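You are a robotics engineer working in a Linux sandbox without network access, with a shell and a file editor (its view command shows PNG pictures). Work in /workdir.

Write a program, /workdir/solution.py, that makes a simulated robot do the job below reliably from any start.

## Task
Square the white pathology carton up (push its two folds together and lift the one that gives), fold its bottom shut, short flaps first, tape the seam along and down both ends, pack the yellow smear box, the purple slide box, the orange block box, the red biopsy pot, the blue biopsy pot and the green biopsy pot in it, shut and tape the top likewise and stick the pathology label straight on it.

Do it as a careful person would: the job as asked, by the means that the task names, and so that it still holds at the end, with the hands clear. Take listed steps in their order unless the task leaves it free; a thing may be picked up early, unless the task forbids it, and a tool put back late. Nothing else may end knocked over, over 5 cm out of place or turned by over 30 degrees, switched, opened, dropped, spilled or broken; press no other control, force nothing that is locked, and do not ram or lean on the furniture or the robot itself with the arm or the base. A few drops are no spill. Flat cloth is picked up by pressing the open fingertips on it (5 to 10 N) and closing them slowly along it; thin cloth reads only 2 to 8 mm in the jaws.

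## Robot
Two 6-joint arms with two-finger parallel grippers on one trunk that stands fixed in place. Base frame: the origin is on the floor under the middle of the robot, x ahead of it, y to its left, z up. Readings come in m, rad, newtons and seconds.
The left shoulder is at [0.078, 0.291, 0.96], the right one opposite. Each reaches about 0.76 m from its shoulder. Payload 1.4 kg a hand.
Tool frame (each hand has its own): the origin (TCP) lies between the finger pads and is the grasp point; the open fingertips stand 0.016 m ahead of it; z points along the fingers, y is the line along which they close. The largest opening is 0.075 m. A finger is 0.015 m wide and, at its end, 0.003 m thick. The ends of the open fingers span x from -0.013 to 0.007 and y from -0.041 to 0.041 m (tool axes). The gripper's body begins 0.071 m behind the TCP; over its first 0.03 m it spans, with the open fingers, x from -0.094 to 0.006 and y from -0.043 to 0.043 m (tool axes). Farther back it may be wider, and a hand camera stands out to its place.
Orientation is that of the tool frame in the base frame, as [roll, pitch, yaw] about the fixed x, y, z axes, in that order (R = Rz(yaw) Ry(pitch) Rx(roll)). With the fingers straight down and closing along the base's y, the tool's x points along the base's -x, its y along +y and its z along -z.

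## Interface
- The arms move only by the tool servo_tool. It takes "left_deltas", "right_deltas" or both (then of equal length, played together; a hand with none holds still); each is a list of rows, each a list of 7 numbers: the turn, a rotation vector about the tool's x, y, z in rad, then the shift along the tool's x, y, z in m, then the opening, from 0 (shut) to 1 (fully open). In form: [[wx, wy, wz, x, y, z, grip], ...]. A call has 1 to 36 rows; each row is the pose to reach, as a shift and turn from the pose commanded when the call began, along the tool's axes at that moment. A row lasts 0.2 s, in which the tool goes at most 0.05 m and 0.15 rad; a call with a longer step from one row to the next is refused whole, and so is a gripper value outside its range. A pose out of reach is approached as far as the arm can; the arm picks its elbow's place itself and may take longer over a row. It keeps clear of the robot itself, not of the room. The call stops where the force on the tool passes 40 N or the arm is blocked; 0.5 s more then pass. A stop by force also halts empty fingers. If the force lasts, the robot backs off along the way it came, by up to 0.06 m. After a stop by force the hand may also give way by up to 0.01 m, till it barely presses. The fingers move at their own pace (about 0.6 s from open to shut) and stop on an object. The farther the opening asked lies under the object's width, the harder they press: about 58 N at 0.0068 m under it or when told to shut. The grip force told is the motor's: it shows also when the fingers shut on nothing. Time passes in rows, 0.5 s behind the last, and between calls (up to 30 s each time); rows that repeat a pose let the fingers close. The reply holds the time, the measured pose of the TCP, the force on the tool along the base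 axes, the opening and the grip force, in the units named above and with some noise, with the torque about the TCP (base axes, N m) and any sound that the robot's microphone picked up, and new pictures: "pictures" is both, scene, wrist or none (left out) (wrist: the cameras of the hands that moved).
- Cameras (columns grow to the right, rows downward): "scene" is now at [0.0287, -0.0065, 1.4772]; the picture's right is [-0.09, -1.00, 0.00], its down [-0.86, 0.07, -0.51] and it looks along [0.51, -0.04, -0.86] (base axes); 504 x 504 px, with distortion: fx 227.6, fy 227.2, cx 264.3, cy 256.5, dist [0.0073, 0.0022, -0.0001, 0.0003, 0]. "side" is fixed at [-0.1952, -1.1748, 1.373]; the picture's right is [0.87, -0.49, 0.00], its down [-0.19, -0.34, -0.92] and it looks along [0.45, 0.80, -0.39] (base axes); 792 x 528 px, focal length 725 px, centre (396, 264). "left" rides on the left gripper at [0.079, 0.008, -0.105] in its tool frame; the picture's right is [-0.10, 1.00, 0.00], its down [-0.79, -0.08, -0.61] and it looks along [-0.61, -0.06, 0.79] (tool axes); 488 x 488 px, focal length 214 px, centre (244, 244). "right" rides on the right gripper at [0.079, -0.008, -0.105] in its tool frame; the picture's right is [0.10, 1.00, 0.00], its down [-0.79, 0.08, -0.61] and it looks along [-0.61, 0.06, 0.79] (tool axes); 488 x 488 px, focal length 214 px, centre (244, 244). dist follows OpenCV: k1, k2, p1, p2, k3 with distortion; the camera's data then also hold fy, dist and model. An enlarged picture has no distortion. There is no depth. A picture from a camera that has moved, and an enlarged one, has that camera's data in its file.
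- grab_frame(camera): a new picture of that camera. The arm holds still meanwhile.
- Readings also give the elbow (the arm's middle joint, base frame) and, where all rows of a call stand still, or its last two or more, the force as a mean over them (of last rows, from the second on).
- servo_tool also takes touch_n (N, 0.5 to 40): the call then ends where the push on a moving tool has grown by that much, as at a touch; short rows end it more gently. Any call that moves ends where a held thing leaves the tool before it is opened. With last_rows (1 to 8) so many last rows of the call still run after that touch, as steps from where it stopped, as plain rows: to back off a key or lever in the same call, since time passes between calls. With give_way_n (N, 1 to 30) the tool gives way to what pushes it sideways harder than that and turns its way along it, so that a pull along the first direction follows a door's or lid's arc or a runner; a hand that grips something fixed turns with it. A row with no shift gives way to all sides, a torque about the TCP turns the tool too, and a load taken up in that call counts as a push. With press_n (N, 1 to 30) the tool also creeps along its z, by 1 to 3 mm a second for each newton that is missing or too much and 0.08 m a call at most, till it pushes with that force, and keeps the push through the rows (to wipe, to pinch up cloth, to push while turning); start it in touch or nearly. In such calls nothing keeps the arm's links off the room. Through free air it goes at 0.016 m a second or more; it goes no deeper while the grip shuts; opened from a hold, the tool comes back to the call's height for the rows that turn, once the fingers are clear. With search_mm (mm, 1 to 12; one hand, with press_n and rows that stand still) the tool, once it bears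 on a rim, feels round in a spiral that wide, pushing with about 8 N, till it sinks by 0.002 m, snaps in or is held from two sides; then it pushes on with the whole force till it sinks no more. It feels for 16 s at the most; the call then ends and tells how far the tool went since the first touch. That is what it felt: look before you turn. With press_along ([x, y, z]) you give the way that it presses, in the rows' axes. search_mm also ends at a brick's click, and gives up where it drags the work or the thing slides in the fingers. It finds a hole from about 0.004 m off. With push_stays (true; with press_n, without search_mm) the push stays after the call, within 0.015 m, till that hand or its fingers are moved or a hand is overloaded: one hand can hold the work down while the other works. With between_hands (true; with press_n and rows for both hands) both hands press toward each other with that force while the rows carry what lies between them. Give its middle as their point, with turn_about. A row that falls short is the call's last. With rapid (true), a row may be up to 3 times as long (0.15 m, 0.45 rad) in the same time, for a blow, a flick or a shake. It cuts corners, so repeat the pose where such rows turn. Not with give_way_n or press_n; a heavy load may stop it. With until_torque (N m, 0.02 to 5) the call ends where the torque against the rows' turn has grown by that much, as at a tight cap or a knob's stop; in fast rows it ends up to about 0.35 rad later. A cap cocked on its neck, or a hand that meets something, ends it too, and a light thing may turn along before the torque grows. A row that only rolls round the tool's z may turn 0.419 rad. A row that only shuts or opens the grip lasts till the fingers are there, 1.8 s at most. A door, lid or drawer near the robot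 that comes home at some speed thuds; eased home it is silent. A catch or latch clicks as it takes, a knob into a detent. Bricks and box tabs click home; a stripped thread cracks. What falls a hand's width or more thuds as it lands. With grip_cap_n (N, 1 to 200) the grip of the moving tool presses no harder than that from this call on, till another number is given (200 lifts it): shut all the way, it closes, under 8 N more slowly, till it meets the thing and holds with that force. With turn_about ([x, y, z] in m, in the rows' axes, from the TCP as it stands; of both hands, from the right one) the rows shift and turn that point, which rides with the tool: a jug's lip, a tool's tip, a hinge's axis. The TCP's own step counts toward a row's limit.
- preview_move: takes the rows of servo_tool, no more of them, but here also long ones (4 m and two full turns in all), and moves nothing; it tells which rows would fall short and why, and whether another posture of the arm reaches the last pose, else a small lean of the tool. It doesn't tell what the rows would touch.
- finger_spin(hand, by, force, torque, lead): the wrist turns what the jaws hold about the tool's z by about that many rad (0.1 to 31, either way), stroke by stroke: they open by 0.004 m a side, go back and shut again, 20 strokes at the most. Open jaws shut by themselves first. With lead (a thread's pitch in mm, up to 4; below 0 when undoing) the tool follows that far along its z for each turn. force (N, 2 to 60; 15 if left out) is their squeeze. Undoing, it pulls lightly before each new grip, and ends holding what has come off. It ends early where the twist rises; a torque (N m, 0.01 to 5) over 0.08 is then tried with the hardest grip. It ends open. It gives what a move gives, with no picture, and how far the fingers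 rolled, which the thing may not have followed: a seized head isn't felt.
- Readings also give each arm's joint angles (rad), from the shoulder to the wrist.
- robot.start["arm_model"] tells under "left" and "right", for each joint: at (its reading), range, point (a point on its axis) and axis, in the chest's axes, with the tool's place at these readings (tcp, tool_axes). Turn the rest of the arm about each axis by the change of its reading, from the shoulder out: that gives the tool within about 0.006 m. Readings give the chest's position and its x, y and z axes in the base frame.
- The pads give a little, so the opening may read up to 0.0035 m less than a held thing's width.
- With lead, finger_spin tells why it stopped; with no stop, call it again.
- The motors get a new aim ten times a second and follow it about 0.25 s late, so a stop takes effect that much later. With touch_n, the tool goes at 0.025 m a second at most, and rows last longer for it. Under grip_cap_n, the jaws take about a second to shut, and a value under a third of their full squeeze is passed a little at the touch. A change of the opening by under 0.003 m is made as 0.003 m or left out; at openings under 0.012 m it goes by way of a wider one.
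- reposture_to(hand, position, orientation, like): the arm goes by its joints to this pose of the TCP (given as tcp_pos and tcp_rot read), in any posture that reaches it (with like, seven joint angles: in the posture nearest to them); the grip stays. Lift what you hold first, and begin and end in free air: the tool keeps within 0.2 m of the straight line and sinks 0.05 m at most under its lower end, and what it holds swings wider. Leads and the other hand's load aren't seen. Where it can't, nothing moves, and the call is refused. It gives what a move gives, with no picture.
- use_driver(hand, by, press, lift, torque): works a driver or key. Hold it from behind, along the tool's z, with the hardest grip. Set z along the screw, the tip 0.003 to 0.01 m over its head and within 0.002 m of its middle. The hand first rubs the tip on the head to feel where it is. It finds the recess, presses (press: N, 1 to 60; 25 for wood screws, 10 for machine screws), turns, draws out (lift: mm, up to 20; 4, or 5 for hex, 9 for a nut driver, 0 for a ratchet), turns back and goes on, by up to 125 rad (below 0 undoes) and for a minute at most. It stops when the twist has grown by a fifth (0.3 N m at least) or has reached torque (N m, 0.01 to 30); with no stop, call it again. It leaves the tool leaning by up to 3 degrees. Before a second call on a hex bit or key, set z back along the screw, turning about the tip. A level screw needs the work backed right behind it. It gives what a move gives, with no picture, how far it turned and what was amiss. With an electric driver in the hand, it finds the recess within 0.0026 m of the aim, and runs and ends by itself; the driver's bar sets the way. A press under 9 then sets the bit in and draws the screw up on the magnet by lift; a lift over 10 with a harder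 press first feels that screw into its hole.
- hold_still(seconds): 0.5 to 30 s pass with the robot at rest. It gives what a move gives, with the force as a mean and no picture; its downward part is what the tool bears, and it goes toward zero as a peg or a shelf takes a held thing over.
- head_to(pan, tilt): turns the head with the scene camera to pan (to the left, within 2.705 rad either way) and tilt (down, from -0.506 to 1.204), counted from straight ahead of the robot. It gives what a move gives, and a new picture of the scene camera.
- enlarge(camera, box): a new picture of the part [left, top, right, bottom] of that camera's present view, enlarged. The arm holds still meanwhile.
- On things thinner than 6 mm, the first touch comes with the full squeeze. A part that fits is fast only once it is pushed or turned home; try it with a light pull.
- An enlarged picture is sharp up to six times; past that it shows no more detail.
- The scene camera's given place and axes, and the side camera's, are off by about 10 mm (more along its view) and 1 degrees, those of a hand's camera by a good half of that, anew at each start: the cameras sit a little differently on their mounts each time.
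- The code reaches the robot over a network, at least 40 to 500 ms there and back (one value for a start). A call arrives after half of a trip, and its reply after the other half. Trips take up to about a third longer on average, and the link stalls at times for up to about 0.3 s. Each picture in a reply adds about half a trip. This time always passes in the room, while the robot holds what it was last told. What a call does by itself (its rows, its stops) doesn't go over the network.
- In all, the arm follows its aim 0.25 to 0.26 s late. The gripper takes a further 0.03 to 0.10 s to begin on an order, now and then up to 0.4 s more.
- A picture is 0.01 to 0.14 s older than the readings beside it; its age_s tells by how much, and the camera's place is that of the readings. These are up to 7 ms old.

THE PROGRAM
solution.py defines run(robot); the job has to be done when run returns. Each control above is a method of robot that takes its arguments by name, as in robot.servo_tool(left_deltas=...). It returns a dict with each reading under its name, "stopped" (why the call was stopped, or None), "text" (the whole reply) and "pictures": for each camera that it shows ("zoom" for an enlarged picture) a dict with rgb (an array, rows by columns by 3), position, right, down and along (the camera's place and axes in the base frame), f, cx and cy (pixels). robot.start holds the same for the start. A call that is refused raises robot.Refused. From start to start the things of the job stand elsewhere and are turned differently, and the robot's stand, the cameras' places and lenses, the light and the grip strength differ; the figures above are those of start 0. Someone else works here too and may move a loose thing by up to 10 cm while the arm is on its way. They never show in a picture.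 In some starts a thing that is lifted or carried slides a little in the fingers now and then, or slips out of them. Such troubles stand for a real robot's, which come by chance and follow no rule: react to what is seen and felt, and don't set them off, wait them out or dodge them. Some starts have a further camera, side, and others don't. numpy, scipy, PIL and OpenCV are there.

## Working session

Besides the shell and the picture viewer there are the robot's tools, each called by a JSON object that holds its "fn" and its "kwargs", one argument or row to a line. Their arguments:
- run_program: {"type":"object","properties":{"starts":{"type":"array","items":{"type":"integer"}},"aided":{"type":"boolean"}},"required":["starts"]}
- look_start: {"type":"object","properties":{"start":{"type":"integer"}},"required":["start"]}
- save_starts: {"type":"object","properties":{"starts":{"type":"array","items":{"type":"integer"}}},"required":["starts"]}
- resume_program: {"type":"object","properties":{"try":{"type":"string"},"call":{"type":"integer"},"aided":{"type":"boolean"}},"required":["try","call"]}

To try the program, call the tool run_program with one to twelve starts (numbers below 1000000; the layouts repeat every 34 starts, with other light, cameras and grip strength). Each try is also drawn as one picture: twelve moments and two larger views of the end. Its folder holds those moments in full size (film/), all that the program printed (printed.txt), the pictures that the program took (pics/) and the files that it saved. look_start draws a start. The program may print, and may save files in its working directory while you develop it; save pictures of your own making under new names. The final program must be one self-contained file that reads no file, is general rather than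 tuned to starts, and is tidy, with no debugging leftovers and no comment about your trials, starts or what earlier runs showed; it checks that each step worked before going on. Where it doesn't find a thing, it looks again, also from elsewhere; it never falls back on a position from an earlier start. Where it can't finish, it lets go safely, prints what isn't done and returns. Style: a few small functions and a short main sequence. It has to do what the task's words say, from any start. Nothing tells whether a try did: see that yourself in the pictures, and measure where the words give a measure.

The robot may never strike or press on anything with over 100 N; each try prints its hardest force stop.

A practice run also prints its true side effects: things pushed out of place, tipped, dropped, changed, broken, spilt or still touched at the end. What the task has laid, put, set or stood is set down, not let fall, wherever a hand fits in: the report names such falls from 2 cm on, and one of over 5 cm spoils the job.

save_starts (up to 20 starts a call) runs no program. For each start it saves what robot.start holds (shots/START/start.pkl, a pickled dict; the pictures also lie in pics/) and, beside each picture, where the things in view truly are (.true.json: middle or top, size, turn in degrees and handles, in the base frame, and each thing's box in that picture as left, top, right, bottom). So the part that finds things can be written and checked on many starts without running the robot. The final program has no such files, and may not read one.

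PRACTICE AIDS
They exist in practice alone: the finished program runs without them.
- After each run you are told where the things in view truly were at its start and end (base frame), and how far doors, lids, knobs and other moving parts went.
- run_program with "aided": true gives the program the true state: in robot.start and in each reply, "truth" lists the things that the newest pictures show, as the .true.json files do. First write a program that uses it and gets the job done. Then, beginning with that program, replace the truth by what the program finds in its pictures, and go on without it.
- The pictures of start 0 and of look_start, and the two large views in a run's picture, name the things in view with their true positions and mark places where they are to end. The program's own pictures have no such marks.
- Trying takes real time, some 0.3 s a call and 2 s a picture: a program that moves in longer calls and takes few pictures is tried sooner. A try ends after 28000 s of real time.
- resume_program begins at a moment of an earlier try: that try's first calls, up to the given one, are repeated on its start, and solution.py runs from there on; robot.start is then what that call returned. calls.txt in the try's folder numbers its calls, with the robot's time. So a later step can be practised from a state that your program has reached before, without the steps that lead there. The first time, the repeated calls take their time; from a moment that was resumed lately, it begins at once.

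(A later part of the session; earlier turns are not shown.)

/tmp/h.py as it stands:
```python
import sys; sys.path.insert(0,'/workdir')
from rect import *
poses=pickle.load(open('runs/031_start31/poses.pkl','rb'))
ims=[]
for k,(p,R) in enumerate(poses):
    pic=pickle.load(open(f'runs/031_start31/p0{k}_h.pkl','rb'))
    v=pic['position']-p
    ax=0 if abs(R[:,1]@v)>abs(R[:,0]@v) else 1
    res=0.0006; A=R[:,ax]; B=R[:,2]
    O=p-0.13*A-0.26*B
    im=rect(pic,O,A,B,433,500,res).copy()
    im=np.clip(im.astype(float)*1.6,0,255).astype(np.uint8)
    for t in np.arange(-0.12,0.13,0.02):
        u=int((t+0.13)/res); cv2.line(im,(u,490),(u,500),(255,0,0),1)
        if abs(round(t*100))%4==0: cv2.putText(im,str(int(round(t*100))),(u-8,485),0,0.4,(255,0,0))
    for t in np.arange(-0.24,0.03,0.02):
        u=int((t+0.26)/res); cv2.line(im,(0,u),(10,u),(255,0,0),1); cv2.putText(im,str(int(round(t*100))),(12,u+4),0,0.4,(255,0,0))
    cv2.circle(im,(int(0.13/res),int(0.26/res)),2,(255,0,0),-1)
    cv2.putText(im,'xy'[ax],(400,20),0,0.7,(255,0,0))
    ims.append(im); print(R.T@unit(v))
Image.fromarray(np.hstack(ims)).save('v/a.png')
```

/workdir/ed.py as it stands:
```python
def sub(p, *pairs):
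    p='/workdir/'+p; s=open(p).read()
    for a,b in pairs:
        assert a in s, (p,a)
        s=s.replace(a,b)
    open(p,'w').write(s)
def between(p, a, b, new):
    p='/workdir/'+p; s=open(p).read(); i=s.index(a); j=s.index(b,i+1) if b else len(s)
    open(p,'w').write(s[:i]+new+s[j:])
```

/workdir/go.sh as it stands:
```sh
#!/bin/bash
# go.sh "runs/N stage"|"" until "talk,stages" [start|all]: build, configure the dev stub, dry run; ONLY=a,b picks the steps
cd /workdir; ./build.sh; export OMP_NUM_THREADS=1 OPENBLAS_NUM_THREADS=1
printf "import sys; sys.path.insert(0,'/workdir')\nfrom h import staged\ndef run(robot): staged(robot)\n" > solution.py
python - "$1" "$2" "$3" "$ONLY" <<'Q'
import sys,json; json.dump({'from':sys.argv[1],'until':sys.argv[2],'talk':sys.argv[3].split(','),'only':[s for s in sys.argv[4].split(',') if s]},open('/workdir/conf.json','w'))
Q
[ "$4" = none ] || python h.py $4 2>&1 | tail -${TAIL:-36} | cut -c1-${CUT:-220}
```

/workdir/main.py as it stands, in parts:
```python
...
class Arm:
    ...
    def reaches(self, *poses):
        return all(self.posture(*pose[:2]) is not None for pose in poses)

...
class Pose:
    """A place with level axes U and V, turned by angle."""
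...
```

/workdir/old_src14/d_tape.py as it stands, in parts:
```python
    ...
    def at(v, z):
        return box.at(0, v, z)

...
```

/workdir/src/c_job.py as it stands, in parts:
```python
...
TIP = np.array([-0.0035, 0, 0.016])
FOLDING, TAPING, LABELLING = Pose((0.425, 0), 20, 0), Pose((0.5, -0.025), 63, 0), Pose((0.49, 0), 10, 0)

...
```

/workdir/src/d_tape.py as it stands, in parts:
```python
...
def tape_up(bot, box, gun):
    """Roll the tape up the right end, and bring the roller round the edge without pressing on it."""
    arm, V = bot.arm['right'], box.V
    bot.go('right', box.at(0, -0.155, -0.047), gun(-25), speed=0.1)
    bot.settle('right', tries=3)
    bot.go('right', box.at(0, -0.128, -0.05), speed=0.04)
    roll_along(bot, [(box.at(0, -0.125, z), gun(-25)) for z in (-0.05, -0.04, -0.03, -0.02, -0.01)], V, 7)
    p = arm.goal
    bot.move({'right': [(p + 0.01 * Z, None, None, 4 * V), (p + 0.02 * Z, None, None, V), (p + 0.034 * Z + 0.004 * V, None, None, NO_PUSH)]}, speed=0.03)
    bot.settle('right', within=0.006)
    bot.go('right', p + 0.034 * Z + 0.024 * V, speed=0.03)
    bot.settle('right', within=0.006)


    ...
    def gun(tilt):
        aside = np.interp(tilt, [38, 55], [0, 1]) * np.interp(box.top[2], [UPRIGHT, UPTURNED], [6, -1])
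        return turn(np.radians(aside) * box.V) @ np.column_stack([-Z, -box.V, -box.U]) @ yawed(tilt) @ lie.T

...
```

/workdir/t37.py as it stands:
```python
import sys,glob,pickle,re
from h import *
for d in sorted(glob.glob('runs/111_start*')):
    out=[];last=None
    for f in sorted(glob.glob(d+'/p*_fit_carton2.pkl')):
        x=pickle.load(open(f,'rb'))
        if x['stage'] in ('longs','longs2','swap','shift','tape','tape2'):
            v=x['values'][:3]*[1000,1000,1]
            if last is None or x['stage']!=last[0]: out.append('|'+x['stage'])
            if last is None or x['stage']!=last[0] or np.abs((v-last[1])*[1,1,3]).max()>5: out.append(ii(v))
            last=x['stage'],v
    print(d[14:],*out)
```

```bash
cd /workdir; sed -i 's/for x,y,a in ((0.503.*/for x,y,a in ((0.503,-0.037,53),(0.503,-0.037,57),(0.49,-0.035,54),(0.49,-0.035,57),(0.49,-0.025,62),(0.48,-0.035,54),(0.48,-0.035,57),(0.48,-0.025,62),(0.47,-0.035,57),(0.47,-0.025,62),(0.49,-0.05,57),(0.49,-0.04,62),(0.49,-0.015,57)):/; s/if k\[1:\]!=.gap.//' t38.py; python t38.py; python t37.py | cut -c1-250
```

```text
longs 0.503 -0.037 53 elbow 26 lgap=0.011@tape_dow:1838 lslack=0.414@tape:1872 rgap=0.008@take_gun:1709 rslack=0.427@roll_alo:1783 
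longs 0.503 -0.037 57 elbow 47 lgap=0.02@hold_dow:1807 lslack=0.446@tape:1872 rgap=0.008@take_gun:1709 rslack=0.397@roll_alo:1783 
longs 0.49 -0.035 54 elbow 34 lgap=0.02@tape_dow:1838 lslack=0.421@tape:1872 rgap=0.008@take_gun:1709 rslack=0.417@roll_alo:1783 
longs 0.49 -0.035 57 elbow 48 lgap=0.02@hold_dow:1807 lslack=0.446@tape:1872 rgap=0.008@take_gun:1709 rslack=0.396@roll_alo:1783 
longs 0.49 -0.025 62 elbow 68 lgap=0.02@hold_dow:1807 lslack=0.485@tape:1872 rgap=0.008@take_gun:1709 rslack=0.377@roll_alo:1783 
longs 0.48 -0.035 54 elbow 36 lgap=0.02@hold_dow:1807 lslack=0.423@tape:1872 rgap=0.008@take_gun:1709 rslack=0.414@roll_alo:1783 
longs 0.48 -0.035 57 elbow 50 lgap=0.02@hold_dow:1807 lslack=0.448@tape:1872 rgap=0.008@take_gun:1709 rslack=0.393@roll_alo:1783 
longs 0.48 -0.025 62 elbow 70 lgap=0.02@hold_dow:1807 lslack=0.487@tape:1872 rgap=0.008@take_gun:1709 rslack=0.375@roll_alo:1783 
longs 0.47 -0.035 57 elbow 52 lgap=0.02@hold_dow:1807 lslack=0.45@tape:1872 rgap=0.006@roll_alo:1783 rslack=0.391@roll_alo:1783 
longs 0.47 -0.025 62 elbow 72 lgap=0.02@hold_dow:1807 lslack=0.489@tape:1872 rgap=0.008@take_gun:1709 rslack=0.373@roll_alo:1783 
longs 0.49 -0.05 57 elbow 56 lgap=0.02@hold_dow:1807 lslack=0.463@tape:1872 rgap=0.008@take_gun:1709 rslack=0.382@roll_alo:1783 
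longs 0.49 -0.04 62 elbow 76 lgap=0.02@hold_dow:1807 lslack=0.506@tape:1872 rgap=0.008@take_gun:1709 rslack=0.367@roll_alo:1783 
longs 0.49 -0.015 57 elbow 38 lgap=0.02@hold_dow:1807 lslack=0.426@tape:1872 rgap=0.008@take_gun:1709 rslack=0.418@roll_alo:1783 
longs2 0.503 -0.037 53 elbow 26 lgap=0.019@tape_dow:1838 lslack=0.414@tape:1872 rgap=0.008@take_gun:1709 rslack=0.362@tape_dow:1844 
longs2 0.503 -0.037 57 elbow 44 lgap=0.02@hold_dow:1807 lslack=0.446@tape:1872 rgap=0.008@take_gun:1709 rslack=0.332@tape_dow:1844 
longs2 0.49 -0.035 54 elbow 35 lgap=0.02@hold_dow:1807 lslack=0.421@tape:1872 rgap=0.008@take_gun:1709 rslack=0.349@tape_dow:1844 
longs2 0.49 -0.035 57 elbow 49 lgap=0.02@hold_dow:1807 lslack=0.446@tape:1872 rgap=0.008@take_gun:1709 rslack=0.327@tape_dow:1844 
longs2 0.49 -0.025 62 elbow 68 lgap=0.02@hold_dow:1807 lslack=0.485@tape:1872 rgap=0.008@take_gun:1709 rslack=0.29@roll_alo:1783 
longs2 0.48 -0.035 54 elbow 38 lgap=0.02@hold_dow:1807 lslack=0.423@tape:1872 rgap=0.008@take_gun:1709 rslack=0.344@tape_dow:1844 
longs2 0.48 -0.035 57 elbow 51 lgap=0.02@hold_dow:1807 lslack=0.448@tape:1872 rgap=0.008@take_gun:1709 rslack=0.322@tape_dow:1844 
longs2 0.48 -0.025 62 elbow 66 lgap=0.02@hold_dow:1807 lslack=0.487@tape:1872 rgap=0.008@take_gun:1709 rslack=0.286@roll_alo:1783 
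longs2 0.47 -0.035 57 elbow 51 lgap=0.02@hold_dow:1807 lslack=0.45@tape:1872 rgap=0.008@take_gun:1709 rslack=0.317@tape_dow:1844 
longs2 0.47 -0.025 62 elbow 65 lgap=0.02@hold_dow:1807 lslack=0.489@tape:1872 rgap=0.008@take_gun:1709 rslack=0.283@roll_alo:1783 
longs2 0.49 -0.05 57 elbow 53 lgap=0.02@hold_dow:1807 lslack=0.463@tape:1872 rgap=0.008@take_gun:1709 rslack=0.306@roll_alo:1783 
longs2 0.49 -0.04 62 elbow 73 lgap=0.02@hold_dow:1807 lslack=0.506@tape:1872 rgap=0.008@take_gun:1709 rslack=0.259@roll_alo:1783 
longs2 0.49 -0.015 57 elbow 40 lgap=0.02@hold_dow:1807 lslack=0.426@tape:1872 rgap=0.008@take_gun:1709 rslack=0.354@tape_dow:1844 
101 |longs [415 21 21] [500 -26 57] |tape [499 -32 54]
69 |longs [425 9 23] [498 -29 58] [497 -36 59] |tape [498 -39 59] |swap [424 -9 21] [446 4 105] |shift [446 4 -75] [433 5 11] |longs2 [432 13 10] [500 -33 57] [500 -43 58] |tape2 [502 -46 59]
71 |longs [427 8 23] [504 -26 57] [505 -30 54] [509 -36 53] |tape [509 -36 53] |swap [426 2 24] [439 2 103] |shift [439 2 -77] [430 5 11] |longs2 [431 5 8] [501 -30 54] |tape2 [503 -36 53]
74 |longs [432 10 20] [502 -28 56] |tape [504 -32 53] |swap [415 -6 16] [444 -2 102] |shift [444 -2 -78] [435 -3 9] |longs2 [436 5 8] [498 -32 54] [499 -40 53] |tape2 [502 -41 53]
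77 |longs [419 -23 29] [513 -20 58] [529 -6 69] [533 -11 68] [509 -24 58] [506 -51 61] |tape [506 -51 61] |swap [431 -32 20] [432 -14 102] |shift [432 -12 -77] [431 5 11] |longs2 [438 1 10] [496 -38 56] [487 -53 65] [492 -48 62] [505 -41 56] |tape2 [
87 |longs [407 8 20] [488 -10 56] [487 -21 55] [490 -34 53] |tape [490 -34 53] |swap [427 -12 23] [432 -5 102] |shift [432 -5 -78] [417 16 11]
88 |longs [422 36 21] [492 -32 55] [496 -38 52] |tape [501 -41 52] |swap [431 -9 19] [443 -1 103] |shift [443 -1 -77] [430 7 11] |longs2 [431 13 10] [496 -33 54] [488 -55 55] [494 -54 54] [501 -41 56] |tape2 [498 -44 54]
89 |longs [460 -3 22] [506 -28 56] [504 -34 53] [511 -40 52] |tape [511 -40 52]
91 |longs [460 -38 25] [505 -27 56] |tape [507 -27 55] |swap [440 -42 28] [484 -22 102] |shift [484 -22 -78] [472 -55 11] |longs2 [474 -51 11] [505 -28 55] [506 -34 55] |tape2 [511 -34 55]
93 |longs [458 30 15] [499 -27 56] [499 -35 53] [504 -39 51] |tape [504 -39 51] |swap [447 12 8] [480 0 102] |shift [480 0 -78] [463 4 11] |longs2 [470 12 10] [500 -30 55] [496 -36 54] [504 -36 52] |tape2 [504 -36 52]
96 |longs [424 12 20] [504 -26 57] [505 -32 54] [507 -39 53] |tape [507 -39 53] |swap [417 -2 25] [443 -1 103] |shift [443 -1 -77] [434 6 11] |longs2 [433 9 10] [504 -30 55] |tape2 [507 -39 55]
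99 |longs [435 3 27] [498 -28 58] [464 -55 67] [507 -76 66] [520 -86 61] [504 -35 58] |tape [503 -39 57] |swap [419 2 30] [440 5 102] |shift [440 5 -78] [430 8 11] |longs2 [433 13 13] [497 -28 56] [501 -40 59] |tape2 [502 -46 57]
```

```bash
cd /workdir; python - <<'EOF'
from ed import *
sub('src/c_job.py', ("Pose((0.5, -0.025), 63, 0)", "Pose((0.485, -0.025), 62, 0)"))
sub('src/d_tape.py',
 ('''    bot.go('right', box.at(0, -0.155, -0.047), gun(-25), speed=0.1)
''', '''    R = gun(next((tilt for tilt in (-25, -22) if arm.reaches((box.at(0, -0.15, -0.047), gun(tilt)), (box.at(0, -0.135, 0.02), gun(tilt)))), -19))
    bot.go('right', box.at(0, -0.15, -0.047), R, speed=0.1)
'''),
 ("[(box.at(0, -0.125, z), gun(-25)) for z", "[(box.at(0, -0.125, z), R) for z"))
EOF
NOROUTE=1 CUT=330 TAIL=40 G=-0.012 S=0 ./go.sh "" rub "all" all
```

```text
1 | yellow more yel=11@
5 | gunturn rest=[30 -39 69]@0.013
6 | stand more stand=l[1 50 -20 0]@-0.0
19 | stick bend=64@(10, 0.0001)
20 | stick bend=48@(0, 0.0001)
23 | stand more stand=r[-1 55 0 1]@0.007 | longs more way0=7@l[1 -1 48] | yellow dev=5@lput_item:1965 | purple dev=7@lput_item:1969 | orange dev=5@lput_item:1965 | red dev=5@lput_item:1965 | blue dev=8@lput_item:1975 | green dev=8@lput_item:1975
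25 | purple more pur=21@
26 | stand more stand=l[1 55 0 1]@0.002
28 | yellow more yel=11@
31 | orange more ora=-20@
32 | gunturn rest=[26 -10 -59]@0.009
33 | gunturn rest=[35 -39 58]@0.012 | purple more tiltpur=-0.041@ | purple more pur=27@
```

```bash
cd /workdir; for d in runs/111_start* runs/110_start*; do echo "$d $(sed -n '1,/== square/p' $d/log.txt | grep -E "touch|slip|RETRY" | sed -E 's/square square_u:[0-9]+//; s/ +/ /g; s/lift_fol:[0-9]+//; s/<genexpr:[0-9]+//' | cut -c1-330)"; done | cut -c6- | cut -c1-330
```

```text
111_start101  touch 0.372 0.002 0.743 0.754 -35.348 [ 0.457 0.012 -6.001] -0.0
8 slip-0 z11 a8 F11 slip-0 z16 a10 F14 slip-0 z22 a11 F16 slip-1 z25 a11 F19 slip0 z27 a11 F22 slip0 z29 a16 F20 slip-1 z40 a22 F15 slip-2 z52 a29 F12 slip-3 z67 a37 F9 slip-4 z83 a46 F8 slip-4 z101 a55 F7 slip2 z123 18 square bbf=0 btf=-0 bw=77 lbf=0 ltf=0 lw=103 rw=103 [0.468, 0.093, 0.743] -94.0 1 l[0 6 1] r[2 3 6]
111_start69  touch 0.37 -0.0 0.748 0.748 -35.347 [ 0.438 0.005 10.428] 0.0
8 slip0 z10 a8 F11 slip-0 z14 a10 F14 slip-1 z22 a11 F16 slip0 z25 a11 F19 slip1 z28 a11 F22 slip1 z30 a16 F20 slip-0 z42 a22 F15 slip-1 z56 a29 F12 slip-2 z68 a37 F9 slip-2 z86 a46 F8 slip-4 z101 a55 F7 slip-2 z119 20 square bbf=0 btf=0 bw=82 lbf=-0 ltf=0 lw=98 rw=98 [0.426, 0.081, 0.743] -79.0 1 l[0 5 0] r[2 -5 8]
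111_start71  touch 0.365 0.002 0.743 0.748 -24.327 [ 0.437 -0.017 -8.15 ] 0.0
8 slip0 z11 a8 F11 slip1 z15 a10 F14 slip1 z19 a11 F16 slip0 z25 a11 F19 slip1 z26 a11 F22 slip1 z26 a16 F20 slip-1 z37 a22 F15 slip-2 z49 a29 F12 slip-3 z65 a37 F9 slip-4 z82 a46 F8 slip-5 z98 a55 F7 slip-3 z116 16 square bbf=0 btf=0 bw=90 lbf=0 ltf=0 lw=90 rw=90 [0.45, 0.067, 0.743] -98.0 1 l[-1 10 0] r[-2 -24 7]
111_start74  touch 0.363 0.004 0.742 0.747 -24.326 [ 0.393 0.001 -2.752] 0.0
8 slip0 z12 a8 F11 slip-0 z18 a10 F14 slip1 z23 a11 F16 slip1 z26 a11 F19 slip1 z27 a11 F22 slip1 z28 a16 F20 slip-0 z40 a22 F15 slip-2 z53 a29 F12 slip-2 z67 a37 F9 slip-2 z85 a46 F8 slip1 z106 a55 F7 slip5 z122 24 square bbf=0 btf=0 bw=89 lbf=0 ltf=0 lw=91 rw=91 [0.4, 0.086, 0.743] -92.0 1 l[-1 7 0] r[-1 -24 4]
111_start77  touch 0.368 0.0 0.744 0.749 -29.865 [ 0.429 -0.022 6.07 ] 0.0
8 slip0 z11 a8 F11 slip0 z16 a10 F14 slip0 z22 a11 F16 slip0 z26 NOTE 183 square ['stopped in row 3 (left hand): the force on the tool passed its limit at 40 N (the readings are from after the stop); the commanded pose is now the measured one']
Y 183   gives:1301 stopped in row 3 (left hand): the force on the tool passed i
h 0.369 0.001 0.743 0.747 -24.326 [ 0.415 -0.015 1.859] 0.0
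8 slip1 z18 a8 F12 slip0 z23 a11 F15 slip2 z33 a11 F19 slip1 z34 a11 F22 slip2 z37 a11 F26 slip2 z40 a16 F20 slip1 z53 a22 F15 slip1 z65 a29 F12 slip1 z78 a37 F9 slip2 z95 a46 F8 slip3 z112 a55 F7 slip4 z126 40 square bbf=-1 btf=0 bw=90 lbf=0 ltf=2 lw=90 rw=90 [0.416, 0.062, 0.743] -88.0 1 l[1 5 0] r[7 -27 9]
111_start87  touch 0.372 0.001 0.744 0.748 -35.347 [ 0.431 0.071 18.75 ] 0.0
8 slip-1 z12 a8 F11 slip-1 z14 a10 F14 slip-1 z24 a11 F16 slip-0 z29 a11 F19 slip-0 z30 a11 F22 slip-0 z31 a16 F20 slip-1 z45 a22 F15 slip-2 z56 a29 F12 slip-2 z71 a37 F9 slip-1 z90 a46 F8 slip-2 z107 a55 F7 slip-1 z123 27 square bbf=0 btf=0 bw=84 lbf=0 ltf=0 lw=96 rtf=-0 [0.41, 0.138, 0.744] -72.0 1 l[1 2 0] r[7 -17 8]
111_start88  touch 0.367 0.002 0.744 0.747 -35.348 [ 0.383 0.08 -10.343] 0.0
8 slip-0 z10 a7 F10 slip0 z15 a9 F12 slip0 z19 a10 F15 slip1 z24 a11 F17 slip0 z26 NOTE 240 square ['stopped in row 3 (right hand): the arm was blocked; the commanded pose is now the measured one']
Y 240   gives:1301 stopped in row 3 (right hand): the arm was blocked; the comm
h 0.367 0.002 0.745 0.746 -35.348 [ 0.369 0.083 -13.069] 0.0
8 slip-0 z14 a7 F10 slip-0 z18 a8 F12 slip1 z23 a10 F14 slip0 z26 a11 F16 slip0 z30 a11 F18 slip1 z31 a16 F18 slip1 z44 a22 F15 slip-1 z58 a29 F12 slip-1 z71 a37 F9 slip-0 z90 a46 F8 slip1 z107 a55 F7 slip6 z125 29 square bbf=0 btf=-0 bw=80 lbf=0 ltf=0 lw=100 rw=100 [0.387, 0.16, 0.743] -103.0 1 l[3 5 1] r[3 -4 7]
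111_start89  touch 0.366 0.001 0.744 0.747 -35.347 [ 0.469 -0.023 3.93 ] 0.0
8 slip1 z9 a8 F11 slip1 z15 a10 F14 slip2 z21 a11 F16 slip2 z27 a11 F19 slip2 z29 a11 F22 slip3 z30 a16 F20 slip2 z43 a22 F15 slip1 z55 a29 F12 slip1 z70 a37 F9 slip-0 z84 a46 F8 slip2 z107 a55 F7 slip6 z123 18 square bbf=0 btf=0 bw=78 lbf=0 ltf=0 lw=102 rw=102 [0.469, 0.055, 0.743] -86.0 1 l[2 7 1] r[3 2 3]
111_start91  touch 0.368 0.0 0.743 0.749 -35.347 [ 0.509 -0.083 4.635] 0.0
8 slip1 z14 a8 F11 slip0 z18 a10 F14 slip2 z25 a11 F16 slip2 z29 a11 F19 slip2 z31 a11 F22 slip3 z33 a16 F20 slip2 z44 a22 F15 slip1 z57 a29 F12 slip-0 z70 a37 F9 slip-1 z87 a46 F8 slip-3 z103 a55 F7 slip-2 z121 19 square bbf=0 btf=0 bw=77 lbf=0 ltf=0 lw=103 rw=103 [0.506, -0.001, 0.743] -86.0 1 l[4 9 0] r[2 4 7]
111_start93  touch 0.362 0.001 0.743 0.746 -24.327 [ 0.478 0.056 -7.774] 0.0
8 slip1 z10 a8 F11 slip2 z14 a9 F13 slip2 z20 a11 F16 slip2 z23 a11 F19 slip4 z25 a11 F22 slip4 z26 a16 F20 slip2 z37 a22 F15 slip-1 z51 a29 F12 slip-1 z69 a37 F9 slip-2 z87 a46 F8 slip-0 z107 a55 F7 slip6 z127 18 square bbf=0 btf=-0 bw=89 lbf=0 ltf=0 lw=91 rw=91 [0.493, 0.137, 0.743] -97.0 1 l[0 7 2] r[0 -24 7]
111_start96  touch 0.365 0.003 0.742 0.748 -35.347 [ 0.429 -0.001 0.45 ] 0.0
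8 slip1 z12 a8 F11 slip1 z18 a10 F14 slip2 z23 a11 F16 slip1 z27 a11 F19 slip2 z28 a11 F22 slip3 z30 a16 F20 slip1 z41 a22 F15 slip-0 z55 a29 F12 slip-1 z67 a37 F9 slip-2 z85 NOTE 241 square ['stopped in row 3 (left hand): the force on the tool passed its limit at 40 N (the readings are from after the stop); the commanded p
Y 241   gives:1301 stopped in row 3 (left hand): the force on the tool passed i
h 0.364 0.003 0.742 0.746 -35.347 [ 0.424 0.008 -0.276] 0.0
8 slip2 z17 a8 F12 slip2 z26 a11 F15 slip2 z34 a11 F19 slip3 z37 a11 F22 slip4 z40 a11 F26 slip4 z41 a16 F20 slip62 z90 RETRY 312  the carton does not open
h 0.363 0.002 0.742 0.769 -35.347 [0.425 0.012 1.162] 9.191
F8 slip-0 z36 a17 F12 slip1 z46 a20 F15 slip28 z72 RETRY 353  the carton does not open
h 0.362 0.002 0.742 0.773 -35.348 [0.424 0.006 3.109] 11.896
F8 slip1 z47 a19 F11 slip8 z56 a21 F14 slip36 z81 RETRY 393  the carton does not open
h 0.366 0.002 0.742 0.746 -35.347 [ 0.43 -0.003 3.608] -0.0
8 slip1 z12 a8 F12 slip1 z22 a11 F15 slip2 z29 a11 F19 slip2 z30 a11 F22 slip2 z31 a11 F26 slip3 z32 a16 F20 slip0 z43 a22 F15 slip0 z56 a29 F12 slip-0 z71 a37 F9 slip-1 z88 a46 F8 slip-1 z105 a55 F7 slip-0 z119 72 square bbf=0 btf=0 bw=79 lbf=0 ltf=0 lw=101 rw=101 [0.431, 0.075, 0.743] -88.0 1 l[7 6 1] r[5 -1 6]
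111_start99  touch 0.362 0.001 0.742 0.743 -29.865 [ 0.429 -0.073 3.852] 0.0
8 slip77 z21 RETRY 179  the carton does not open
h 0.362 -0.0 0.742 0.743 -29.865 [ 0.425 -0.069 2.328] 0.0
8 slip0 z13 a8 F12 slip0 z18 a11 F15 slip1 z28 a11 F19 slip1 z31 a11 F22 slip1 z32 a11 F26 slip1 z34 a16 F20 slip-0 z44 a22 F15 slip0 z56 a29 F12 slip-0 z71 a37 F9 slip0 z88 a46 F8 slip2 z105 a55 F7 slip4 z121 25 square bbf=0 btf=0 bw=83 lbf=0 ltf=0 lw=97 rw=97 [0.426, 0.011, 0.743] -88.0 1 l[0 4 1] r[4 -8 5]
110_start39  touch 0.365 0.001 0.745 0.746 -35.348 [0.422 0.076 2.922] 0.0
8 slip-0 z8 a8 F11 slip-0 z14 a10 F14 slip0 z19 a11 F16 slip0 z25 a11 F19 slip1 z26 a11 F22 slip1 z27 a16 F20 slip-1 z38 a22 F15 slip-2 z52 a29 F12 slip-2 z66 a37 F9 slip-4 z82 a46 F8 slip-4 z98 a55 F7 slip-2 z117 25 square bbf=0 btf=0 bw=78 lbf=0 ltf=0 lw=102 rw=102 [0.418, 0.156, 0.744] -88.0 1 l[1 6 2] r[-2 5 5]
110_start40  touch 0.362 0.003 0.743 0.747 -24.326 [ 0.393 0.001 -2.983] 0.0
8 slip0 z12 a8 F11 slip-0 z16 a10 F14 slip0 z22 a11 F16 slip0 z25 a11 F19 slip1 z26 a11 F22 slip1 z26 a16 F20 slip-1 z37 a22 F15 slip-2 z50 a29 F12 slip-3 z66 a37 F9 slip-4 z81 a46 F8 slip-5 z100 a55 F7 slip2 z120 23 square bbf=0 btf=0 bw=89 lbf=0 ltf=0 lw=91 rw=91 [0.4, 0.088, 0.743] -93.0 1 l[0 9 0] r[-1 -25 5]
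110_start43  touch 0.365 0.002 0.742 0.75 -29.865 [ 0.44 -0.029 5.718] -0.0
8 slip0 z11 a8 F11 slip0 z17 a10 F14 slip0 z23 a11 F16 slip-0 z27 a11 F19 slip0 z28 a11 F22 slip1 z30 a16 F20 slip-1 z41 a22 F15 slip-1 z54 a29 F12 slip-1 z71 a37 F9 slip-1 z89 a46 F8 slip-1 z106 a55 F7 slip1 z123 18 square bbf=0 btf=0 bw=84 lbf=0 ltf=0 lw=96 rw=96 [0.44, 0.054, 0.743] -85.0 1 l[2 6 1] r[5 -11 8]
110_start49  touch 0.365 0.001 0.746 0.746 -29.865 [ 0.435 0.021 -2.517] 0.0
8 slip0 z10 a8 F11 slip-0 z16 a10 F14 slip1 z20 a11 F16 slip0 z25 a11 F19 slip0 z26 a11 F22 slip1 z26 a16 F20 slip-0 z38 a22 F15 slip-2 z51 a29 F12 slip-2 z66 a37 F9 slip-2 z85 a46 F8 slip-4 z98 a55 F7 slip1 z120 18 square bbf=0 btf=0 bw=83 lbf=0 ltf=0 lw=97 rw=97 [0.441, 0.101, 0.743] -91.0 1 l[0 5 2] r[3 -9 7]
110_start54  touch 0.367 -0.0 0.744 0.748 -35.347 [ 0.431 0.091 17.891] 0.0
8 slip-1 z7 a8 F11 slip-1 z16 a10 F14 slip-1 z19 a11 F16 slip-0 z26 a11 F19 slip0 z29 a11 F22 slip1 z30 a16 F20 slip-1 z41 a22 F15 slip-1 z55 a29 F12 slip-2 z69 a37 F9 slip-3 z86 a46 F8 slip-4 z102 a55 F7 slip-5 z115 25 square bbf=0 btf=0 bw=76 lbf=0 ltf=0 lw=104 rtf=-0 [0.412, 0.164, 0.744] -73.0 1 l[3 5 1] r[0 4 7]
110_start55  touch 0.367 0.002 0.744 0.748 -35.347 [ 0.472 -0.024 4.424] -0.0
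8 slip1 z11 a8 F11 slip1 z18 a10 F14 slip1 z23 a11 F16 slip1 z27 a11 F19 slip2 z30 a11 F22 slip3 z31 a16 F20 slip2 z45 a22 F15 slip1 z56 a29 F12 slip0 z70 a37 F9 slip-0 z85 a46 F8 slip-1 z103 a55 F7 slip-2 z115 18 square bbf=0 btf=0 bw=78 lbf=0 ltf=0 lw=102 rbf=-0 [0.467, 0.051, 0.743] -86.0 1 l[2 4 0] r[0 1 3]
110_start57  touch 0.364 -0.002 0.743 0.748 -35.347 [ 0.485 -0.079 2.062] -0.0
8 slip-0 z9 a8 F11 slip-1 z16 a10 F14 slip-1 z20 a11 F16 slip-1 z25 a11 F19 slip-1 z28 a11 F22 slip1 z30 a16 F20 slip-1 z39 a22 F15 slip-1 z56 a29 F12 slip-2 z70 a37 F9 slip-3 z88 a46 F8 slip-4 z104 a55 F7 slip-8 z115 19 square bbf=-0 btf=0 bw=78 lbf=-0 ltf=0 lw=102 rw=102 [0.486, 0.004, 0.744] -90.0 1 l[2 8 0] r[1 0 10]
110_start59  touch 0.366 0.001 0.744 0.747 -24.327 [ 0.475 0.045 -2.884] 0.0
8 slip0 z9 a8 F11 slip1 z15 a10 F14 slip2 z22 a11 F16 slip2 z27 a11 F19 slip4 z28 a11 F22 slip4 z28 a16 F20 slip2 z39 a22 F15 slip-1 z52 a29 F12 slip-1 z69 a37 F9 slip-1 z88 a46 F8 slip-0 z106 a55 F7 slip4 z125 18 square bbf=0 btf=-0 bw=90 lbf=0 ltf=0 lw=90 rw=90 [0.481, 0.125, 0.743] -93.0 1 l[1 8 0] r[2 -25 7]
110_start60  touch 0.367 0.001 0.745 0.748 -35.347 [ 0.444 0.063 12.405] -0.0
8 slip-0 z13 a8 F11 slip0 z18 a10 F14 slip-0 z23 a11 F16 slip0 z28 a11 F19 slip0 z32 a11 F22 slip1 z33 a16 F20 slip1 z46 a22 F15 slip-0 z57 a29 F12 slip-1 z71 a37 F9 slip-2 z85 a46 F8 slip-4 z101 a55 F7 slip-2 z118 25 square bbf=0 btf=0 bw=78 lbf=0 ltf=0 lw=102 rw=102 [0.43, 0.137, 0.743] -77.0 1 l[-1 3 1] r[0 3 6]
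110_start62  touch 0.364 0.002 0.743 0.748 -35.347 [ 0.43 -0.011 1.873] 0.0
8 slip2 z12 a8 F11 slip1 z19 a10 F14 slip2 z24 a11 F16 slip2 z27 a11 F19 slip2 z30 a11 F22 slip3 z31 a16 F20 slip1 z42 a22 F15 slip-0 z54 a29 F12 slip-1 z69 a37 F9 slip-3 z84 a46 F8 slip-3 z103 a55 F7 slip-1 z118 25 square bbf=0 btf=0 bw=79 lbf=0 ltf=0 lw=101 rw=101 [0.43, 0.073, 0.743] -88.0 1 l[2 6 1] r[3 3 5]
110_start66  touch 0.362 0.004 0.744 0.747 -29.865 [ 0.391 0.056 -15.762] -0.0
8 slip0 z16 a7 F10 slip0 z18 a9 F12 slip-0 z22 a10 F14 slip1 z27 a11 F16 slip1 z29 a11 F18 slip2 z29 a16 F18 slip1 z43 a22 F15 slip-0 z59 a29 F12 slip-1 z71 a37 F9 slip-2 z89 a46 F8 slip-1 z107 a55 F7 slip5 z126 16 square bbf=0 btf=0 bw=84 lbf=0 ltf=0 lw=96 rw=96 [0.414, 0.134, 0.743] -106.0 1 l[1 7 1] r[-5 -11 6]
110_start67  touch 0.365 0.002 0.744 0.747 -35.348 [ 0.475 0.038 -0.873] 0.0
8 slip0 z10 a8 F11 slip1 z15 a10 F14 slip1 z22 a11 F16 slip1 z26 a11 F19 slip1 z29 a11 F22 slip2 z31 a16 F20 slip1 z41 a22 F15 slip-0 z55 a29 F12 slip-0 z69 a37 F9 slip-1 z85 a46 F8 slip-0 z103 a55 F7 slip3 z121 18 square bbf=0 btf=0 bw=78 lbf=0 ltf=0 lw=102 rw=102 [0.476, 0.118, 0.743] -91.0 1 l[1 6 0] r[2 4 4]
```

{"fn": "run_program", "kwargs": {
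  "starts": [106,109,110,112,113,115,116,118,119,120,124,126],
  "aided": true
}}

```text
start 106: the program ran to its end; ended at 2016 s after 1303 calls; force stops 2, the hardest at 51 N; side effects: none; picture: runs/112_start106/film.png
truly, at the start (base frame, m): white pathology carton middle [0.37, 0.012, 0.742], turned -93.0 degrees; yellow smear box middle [0.495, 0.235, 0.755], turned 82.0 degrees; white pathology carton inside top [0.326, 0.014, 0.818], turned -93.0 degrees; purple slide box middle [0.328, 0.265, 0.759], turned 83.0 degrees; orange block box middle [0.411, 0.25, 0.761], turned 76.0 degrees; red biopsy pot middle [0.345, 0.359, 0.765], turned 80.0 degrees; blue biopsy pot middle [0.428, 0.344, 0.765], turned 80.0 degrees; green biopsy pot middle [0.512, 0.328, 0.765], turned 80.0 degrees; pathology label middle [0.379, -0.579, 0.815], turned -61.0 degrees; white pathology carton front bottom flap middle [0.282, 0.017, 0.742], turned to 0.0 degrees (shut 90.0, open 0.0); white pathology carton left bottom flap middle [0.287, 0.051, 0.748], turned to 0.0 degrees (shut 90.0, open 0.0); white pathology carton back bottom flap middle [0.273, -0.133, 0.751], turned to 0.0 degrees (shut 90.0, open 0.0); white pathology carton left wall middle [0.372, 0.047, 0.748], turned to 2.0 degrees (shut 90.0, open 0.0); white pathology carton back wall middle [0.362, -0.138, 0.751], turned to 178.0 degrees (shut 90.0, open 0.0); white pathology carton front top flap middle [0.459, 0.007, 0.742], turned to 0.0 degrees (shut 90.0, open 0.0); white pathology carton left top flap middle [0.457, 0.042, 0.748], turned to 0.0 degrees (shut 90.0, open 0.0)
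truly, at the end (base frame, m): white pathology carton middle [0.434, 0.02, 0.792], turned 86.0 degrees; yellow smear box middle [0.471, 0.02, 0.758], turned -93.0 degrees; white pathology carton inside top [0.511, 0.014, 0.748], turned 86.0 degrees; purple slide box middle [0.54, 0.019, 0.76], turned 85.0 degrees; orange block box middle [0.484, 0.094, 0.764], turned -96.0 degrees; red biopsy pot middle [0.55, 0.085, 0.768], turned -129.0 degrees; blue biopsy pot middle [0.54, -0.046, 0.768], turned 54.0 degrees; green biopsy pot middle [0.478, -0.046, 0.768], turned 71.0 degrees; pathology label middle [0.474, 0.014, 0.845], turned -4.0 degrees; label feeder middle [0.402, -0.566, 0.777], turned -61.0 degrees; red tape gun middle [0.45, -0.367, 0.769], turned -4.0 degrees; specimen tray middle [0.418, 0.294, 0.746], turned 81.0 degrees
truly, parts that move: white pathology carton front bottom flap turns from 90 (shut) to 0 (open) degrees: 0 at the start, 0 to 90.3 on the way, 90 at the end; white pathology carton left bottom flap turns from 90 (shut) to 0 (open) degrees: 0 at the start, 0 to 147.3 on the way, 89.7 at the end; white pathology carton back bottom flap turns from 90 (shut) to 0 (open) degrees: 0 at the start, -16.7 to 90.3 on the way, 90 at the end; white pathology carton left wall turns from 90 (shut) to 0 (open) degrees: 2 at the start, 2 to 135 on the way, 88.8 at the end; white pathology carton back wall turns from 90 (shut) to 0 (open) degrees: 178 at the start, 45 to 178 on the way, 91.2 at the end; white pathology carton front top flap turns from 90 (shut) to 0 (open) degrees: 0 at the start, -12 to 90.3 on the way, 90.2 at the end; white pathology carton left top flap turns from 90 (shut) to 0 (open) degrees: 0 at the start, -1.4 to 130 on the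 way, 89.9 at the end; white pathology carton back top flap turns from 90 (shut) to 0 (open) degrees: 0 at the start, -0.3 to 90.3 on the way, 90.2 at the end
   NOTE 176 square ['stopped in row 4 (left hand): the force on the tool passed its limit at 44 N (the readings are from after the stop); the commanded pose is now the measured one']
   RETRY 176 square square_u:1330 touch_fo:1295 stopped in row 4 (left hand): the force on the tool passed i
   NOTE 212 square ['stopped in row 4 (left hand): the force on the tool passed its limit at 51 N (the readings are from after the stop); the commanded pose is now the measured one']
   RETRY 212 square square_u:1330 touch_fo:1295 stopped in row 4 (left hand): the force on the tool passed i
   NOTE 769 red ['stopped in row 7 (left hand): the held thing left the tool; the commanded pose is now the measured one']
   RETRY 769 red pack:1993 take_ite:1949 stopped in row 7 (left hand): the held thing left the tool; 
   NOTE 1197 gunback ['stopped in row 8 (right hand): the held thing left the tool; the commanded pose is now the measured one']
   RETRY 1197 gunback return_g:1772 lay_gun:1725 put_down:1214 stopped in row 8 (right hand): the held thing left the tool;

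start 109: the program ran to its end; ended at 1973 s after 1148 calls; force stops 0; side effects: none; picture: runs/112_start109/film.png
truly, at the start (base frame, m): white pathology carton middle [0.5, 0.113, 0.742], turned -102.0 degrees; yellow smear box middle [0.513, 0.509, 0.755], turned -172.0 degrees; white pathology carton inside top [0.457, 0.122, 0.818], turned -102.0 degrees; purple slide box middle [0.531, 0.34, 0.759], turned -171.0 degrees; orange block box middle [0.522, 0.425, 0.761], turned -178.0 degrees; red biopsy pot middle [0.437, 0.33, 0.765], turned -174.0 degrees; blue biopsy pot middle [0.428, 0.415, 0.765], turned -174.0 degrees; green biopsy pot middle [0.419, 0.499, 0.765], turned -174.0 degrees; pathology label middle [0.527, -0.405, 0.815], turned -90.0 degrees; white pathology carton back bottom flap middle [0.382, -0.016, 0.751], turned to 0.0 degrees (shut 90.0, open 0.0); white pathology carton right bottom flap middle [0.379, -0.051, 0.744], turned to -0.0 degrees (shut 90.0, open 0.0); white pathology carton front bottom flap middle [0.413, 0.131, 0.742], turned to 0.0 degrees (shut 90.0, open 0.0); white pathology carton back wall middle [0.469, -0.034, 0.751], turned to 178.0 degrees (shut 90.0, open 0.0); white pathology carton left bottom flap middle [0.424, 0.164, 0.748], turned to 0.0 degrees (shut 90.0, open 0.0); white pathology carton right wall middle [0.462, -0.069, 0.744], turned to 2.0 degrees (shut 90.0, open 0.0); white pathology carton left wall middle [0.507, 0.147, 0.748], turned to 2.0 degrees (shut 90.0, open 0.0)
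truly, at the end (base frame, m): white pathology carton middle [0.432, 0.033, 0.792], turned 90.0 degrees; yellow smear box middle [0.473, 0.03, 0.756], turned -90.0 degrees; white pathology carton inside top [0.509, 0.033, 0.748], turned 90.0 degrees; purple slide box middle [0.544, 0.037, 0.762], turned -89.0 degrees; orange block box middle [0.476, 0.107, 0.764], turned -91.0 degrees; red biopsy pot middle [0.545, 0.098, 0.768], turned -23.0 degrees; blue biopsy pot middle [0.541, -0.027, 0.768], turned 167.0 degrees; green biopsy pot middle [0.472, -0.031, 0.768], turned 14.0 degrees; pathology label middle [0.473, 0.029, 0.845], turned 0.0 degrees; specimen tray middle [0.482, 0.421, 0.746], turned -174.0 degrees; label feeder middle [0.553, -0.404, 0.777], turned -90.0 degrees
truly, parts that move: white pathology carton back bottom flap turns from 90 (shut) to 0 (open) degrees: 0 at the start, -25.3 to 90.3 on the way, 90 at the end; white pathology carton right bottom flap turns from 90 (shut) to 0 (open) degrees: -0 at the start, -0 to 142 on the way, 89.7 at the end; white pathology carton front bottom flap turns from 90 (shut) to 0 (open) degrees: 0 at the start, -0.5 to 90.3 on the way, 90 at the end; white pathology carton back wall turns from 90 (shut) to 0 (open) degrees: 178 at the start, 45 to 178 on the way, 91 at the end; white pathology carton left bottom flap turns from 90 (shut) to 0 (open) degrees: 0 at the start, 0 to 148.9 on the way, 89.7 at the end; white pathology carton right wall turns from 90 (shut) to 0 (open) degrees: 2 at the start, 2 to 135 on the way, 89 at the end; white pathology carton left wall turns from 90 (shut) to 0 (open) degrees: 2 at the start, 2 to 94.4 on the way, 89 at the end; white pathology carton left top flap turns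 from 90 (shut) to 0 (open) degrees: 0 at the start, -1.1 to 130 on the way, 89.9 at the end

start 110: the program ran to its end; ended at 358 s after 352 calls; force stops 0; side effects: none; picture: runs/112_start110/film.png
truly, at the start (base frame, m): white pathology carton middle [0.458, -0.01, 0.742], turned -104.0 degrees; yellow smear box middle [0.508, 0.379, 0.755], turned -172.0 degrees; white pathology carton inside top [0.414, 0.001, 0.818], turned -104.0 degrees; purple slide box middle [0.525, 0.21, 0.759], turned -171.0 degrees; orange block box middle [0.516, 0.295, 0.761], turned -178.0 degrees; red biopsy pot middle [0.43, 0.201, 0.765], turned -174.0 degrees; blue biopsy pot middle [0.422, 0.285, 0.765], turned -174.0 degrees; green biopsy pot middle [0.414, 0.37, 0.765], turned -174.0 degrees; pathology label middle [0.427, -0.543, 0.815], turned -106.0 degrees; white pathology carton back bottom flap middle [0.335, -0.134, 0.751], turned to 0.0 degrees (shut 90.0, open 0.0); white pathology carton front bottom flap middle [0.371, 0.011, 0.742], turned to 0.0 degrees (shut 90.0, open 0.0); white pathology carton left bottom flap middle [0.384, 0.045, 0.748], turned to 0.0 degrees (shut 90.0, open 0.0); white pathology carton right bottom flap middle [0.33, -0.169, 0.744], turned to -0.0 degrees (shut 90.0, open 0.0); white pathology carton back wall middle [0.421, -0.156, 0.751], turned to 178.0 degrees (shut 90.0, open 0.0); white pathology carton left wall middle [0.466, 0.024, 0.748], turned to 2.0 degrees (shut 90.0, open 0.0); white pathology carton right wall middle [0.413, -0.19, 0.744], turned to 2.0 degrees (shut 90.0, open 0.0)
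truly, at the end (base frame, m): white pathology carton middle [0.458, -0.01, 0.742], turned -104.0 degrees; yellow smear box middle [0.508, 0.379, 0.755], turned -172.0 degrees; white pathology carton inside top [0.414, 0.001, 0.818], turned -104.0 degrees; purple slide box middle [0.525, 0.21, 0.759], turned -171.0 degrees; orange block box middle [0.516, 0.295, 0.761], turned -178.0 degrees; red biopsy pot middle [0.43, 0.201, 0.765], turned -174.0 degrees; blue biopsy pot middle [0.422, 0.285, 0.765], turned -174.0 degrees; green biopsy pot middle [0.414, 0.37, 0.765], turned -174.0 degrees; pathology label middle [0.427, -0.543, 0.815], turned -106.0 degrees; label feeder middle [0.452, -0.55, 0.777], turned -106.0 degrees; red tape gun middle [0.491, -0.373, 0.769], turned -8.0 degrees; specimen tray middle [0.477, 0.291, 0.746], turned -174.0 degrees
truly, parts that move: white pathology carton back bottom flap turns from 90 (shut) to 0 (open) degrees: 0 at the start, 0 to 0 on the way, 0 at the end; white pathology carton front bottom flap turns from 90 (shut) to 0 (open) degrees: 0 at the start, 0 to 0 on the way, 0 at the end; white pathology carton left bottom flap turns from 90 (shut) to 0 (open) degrees: 0 at the start, 0 to 0 on the way, 0 at the end; white pathology carton right bottom flap turns from 90 (shut) to 0 (open) degrees: -0 at the start, -0 to -0 on the way, -0 at the end; white pathology carton back wall turns from 90 (shut) to 0 (open) degrees: 178 at the start, 178 to 178 on the way, 178 at the end; white pathology carton left wall turns from 90 (shut) to 0 (open) degrees: 2 at the start, 2 to 2 on the way, 2 at the end; white pathology carton right wall turns from 90 (shut) to 0 (open) degrees: 2 at the start, 2 to 2 on the way, 2 at the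 end
   RETRY 36 survey survey:2112 survey:1182 find_ite:1147 locate:962 the yellow smear box is not seen
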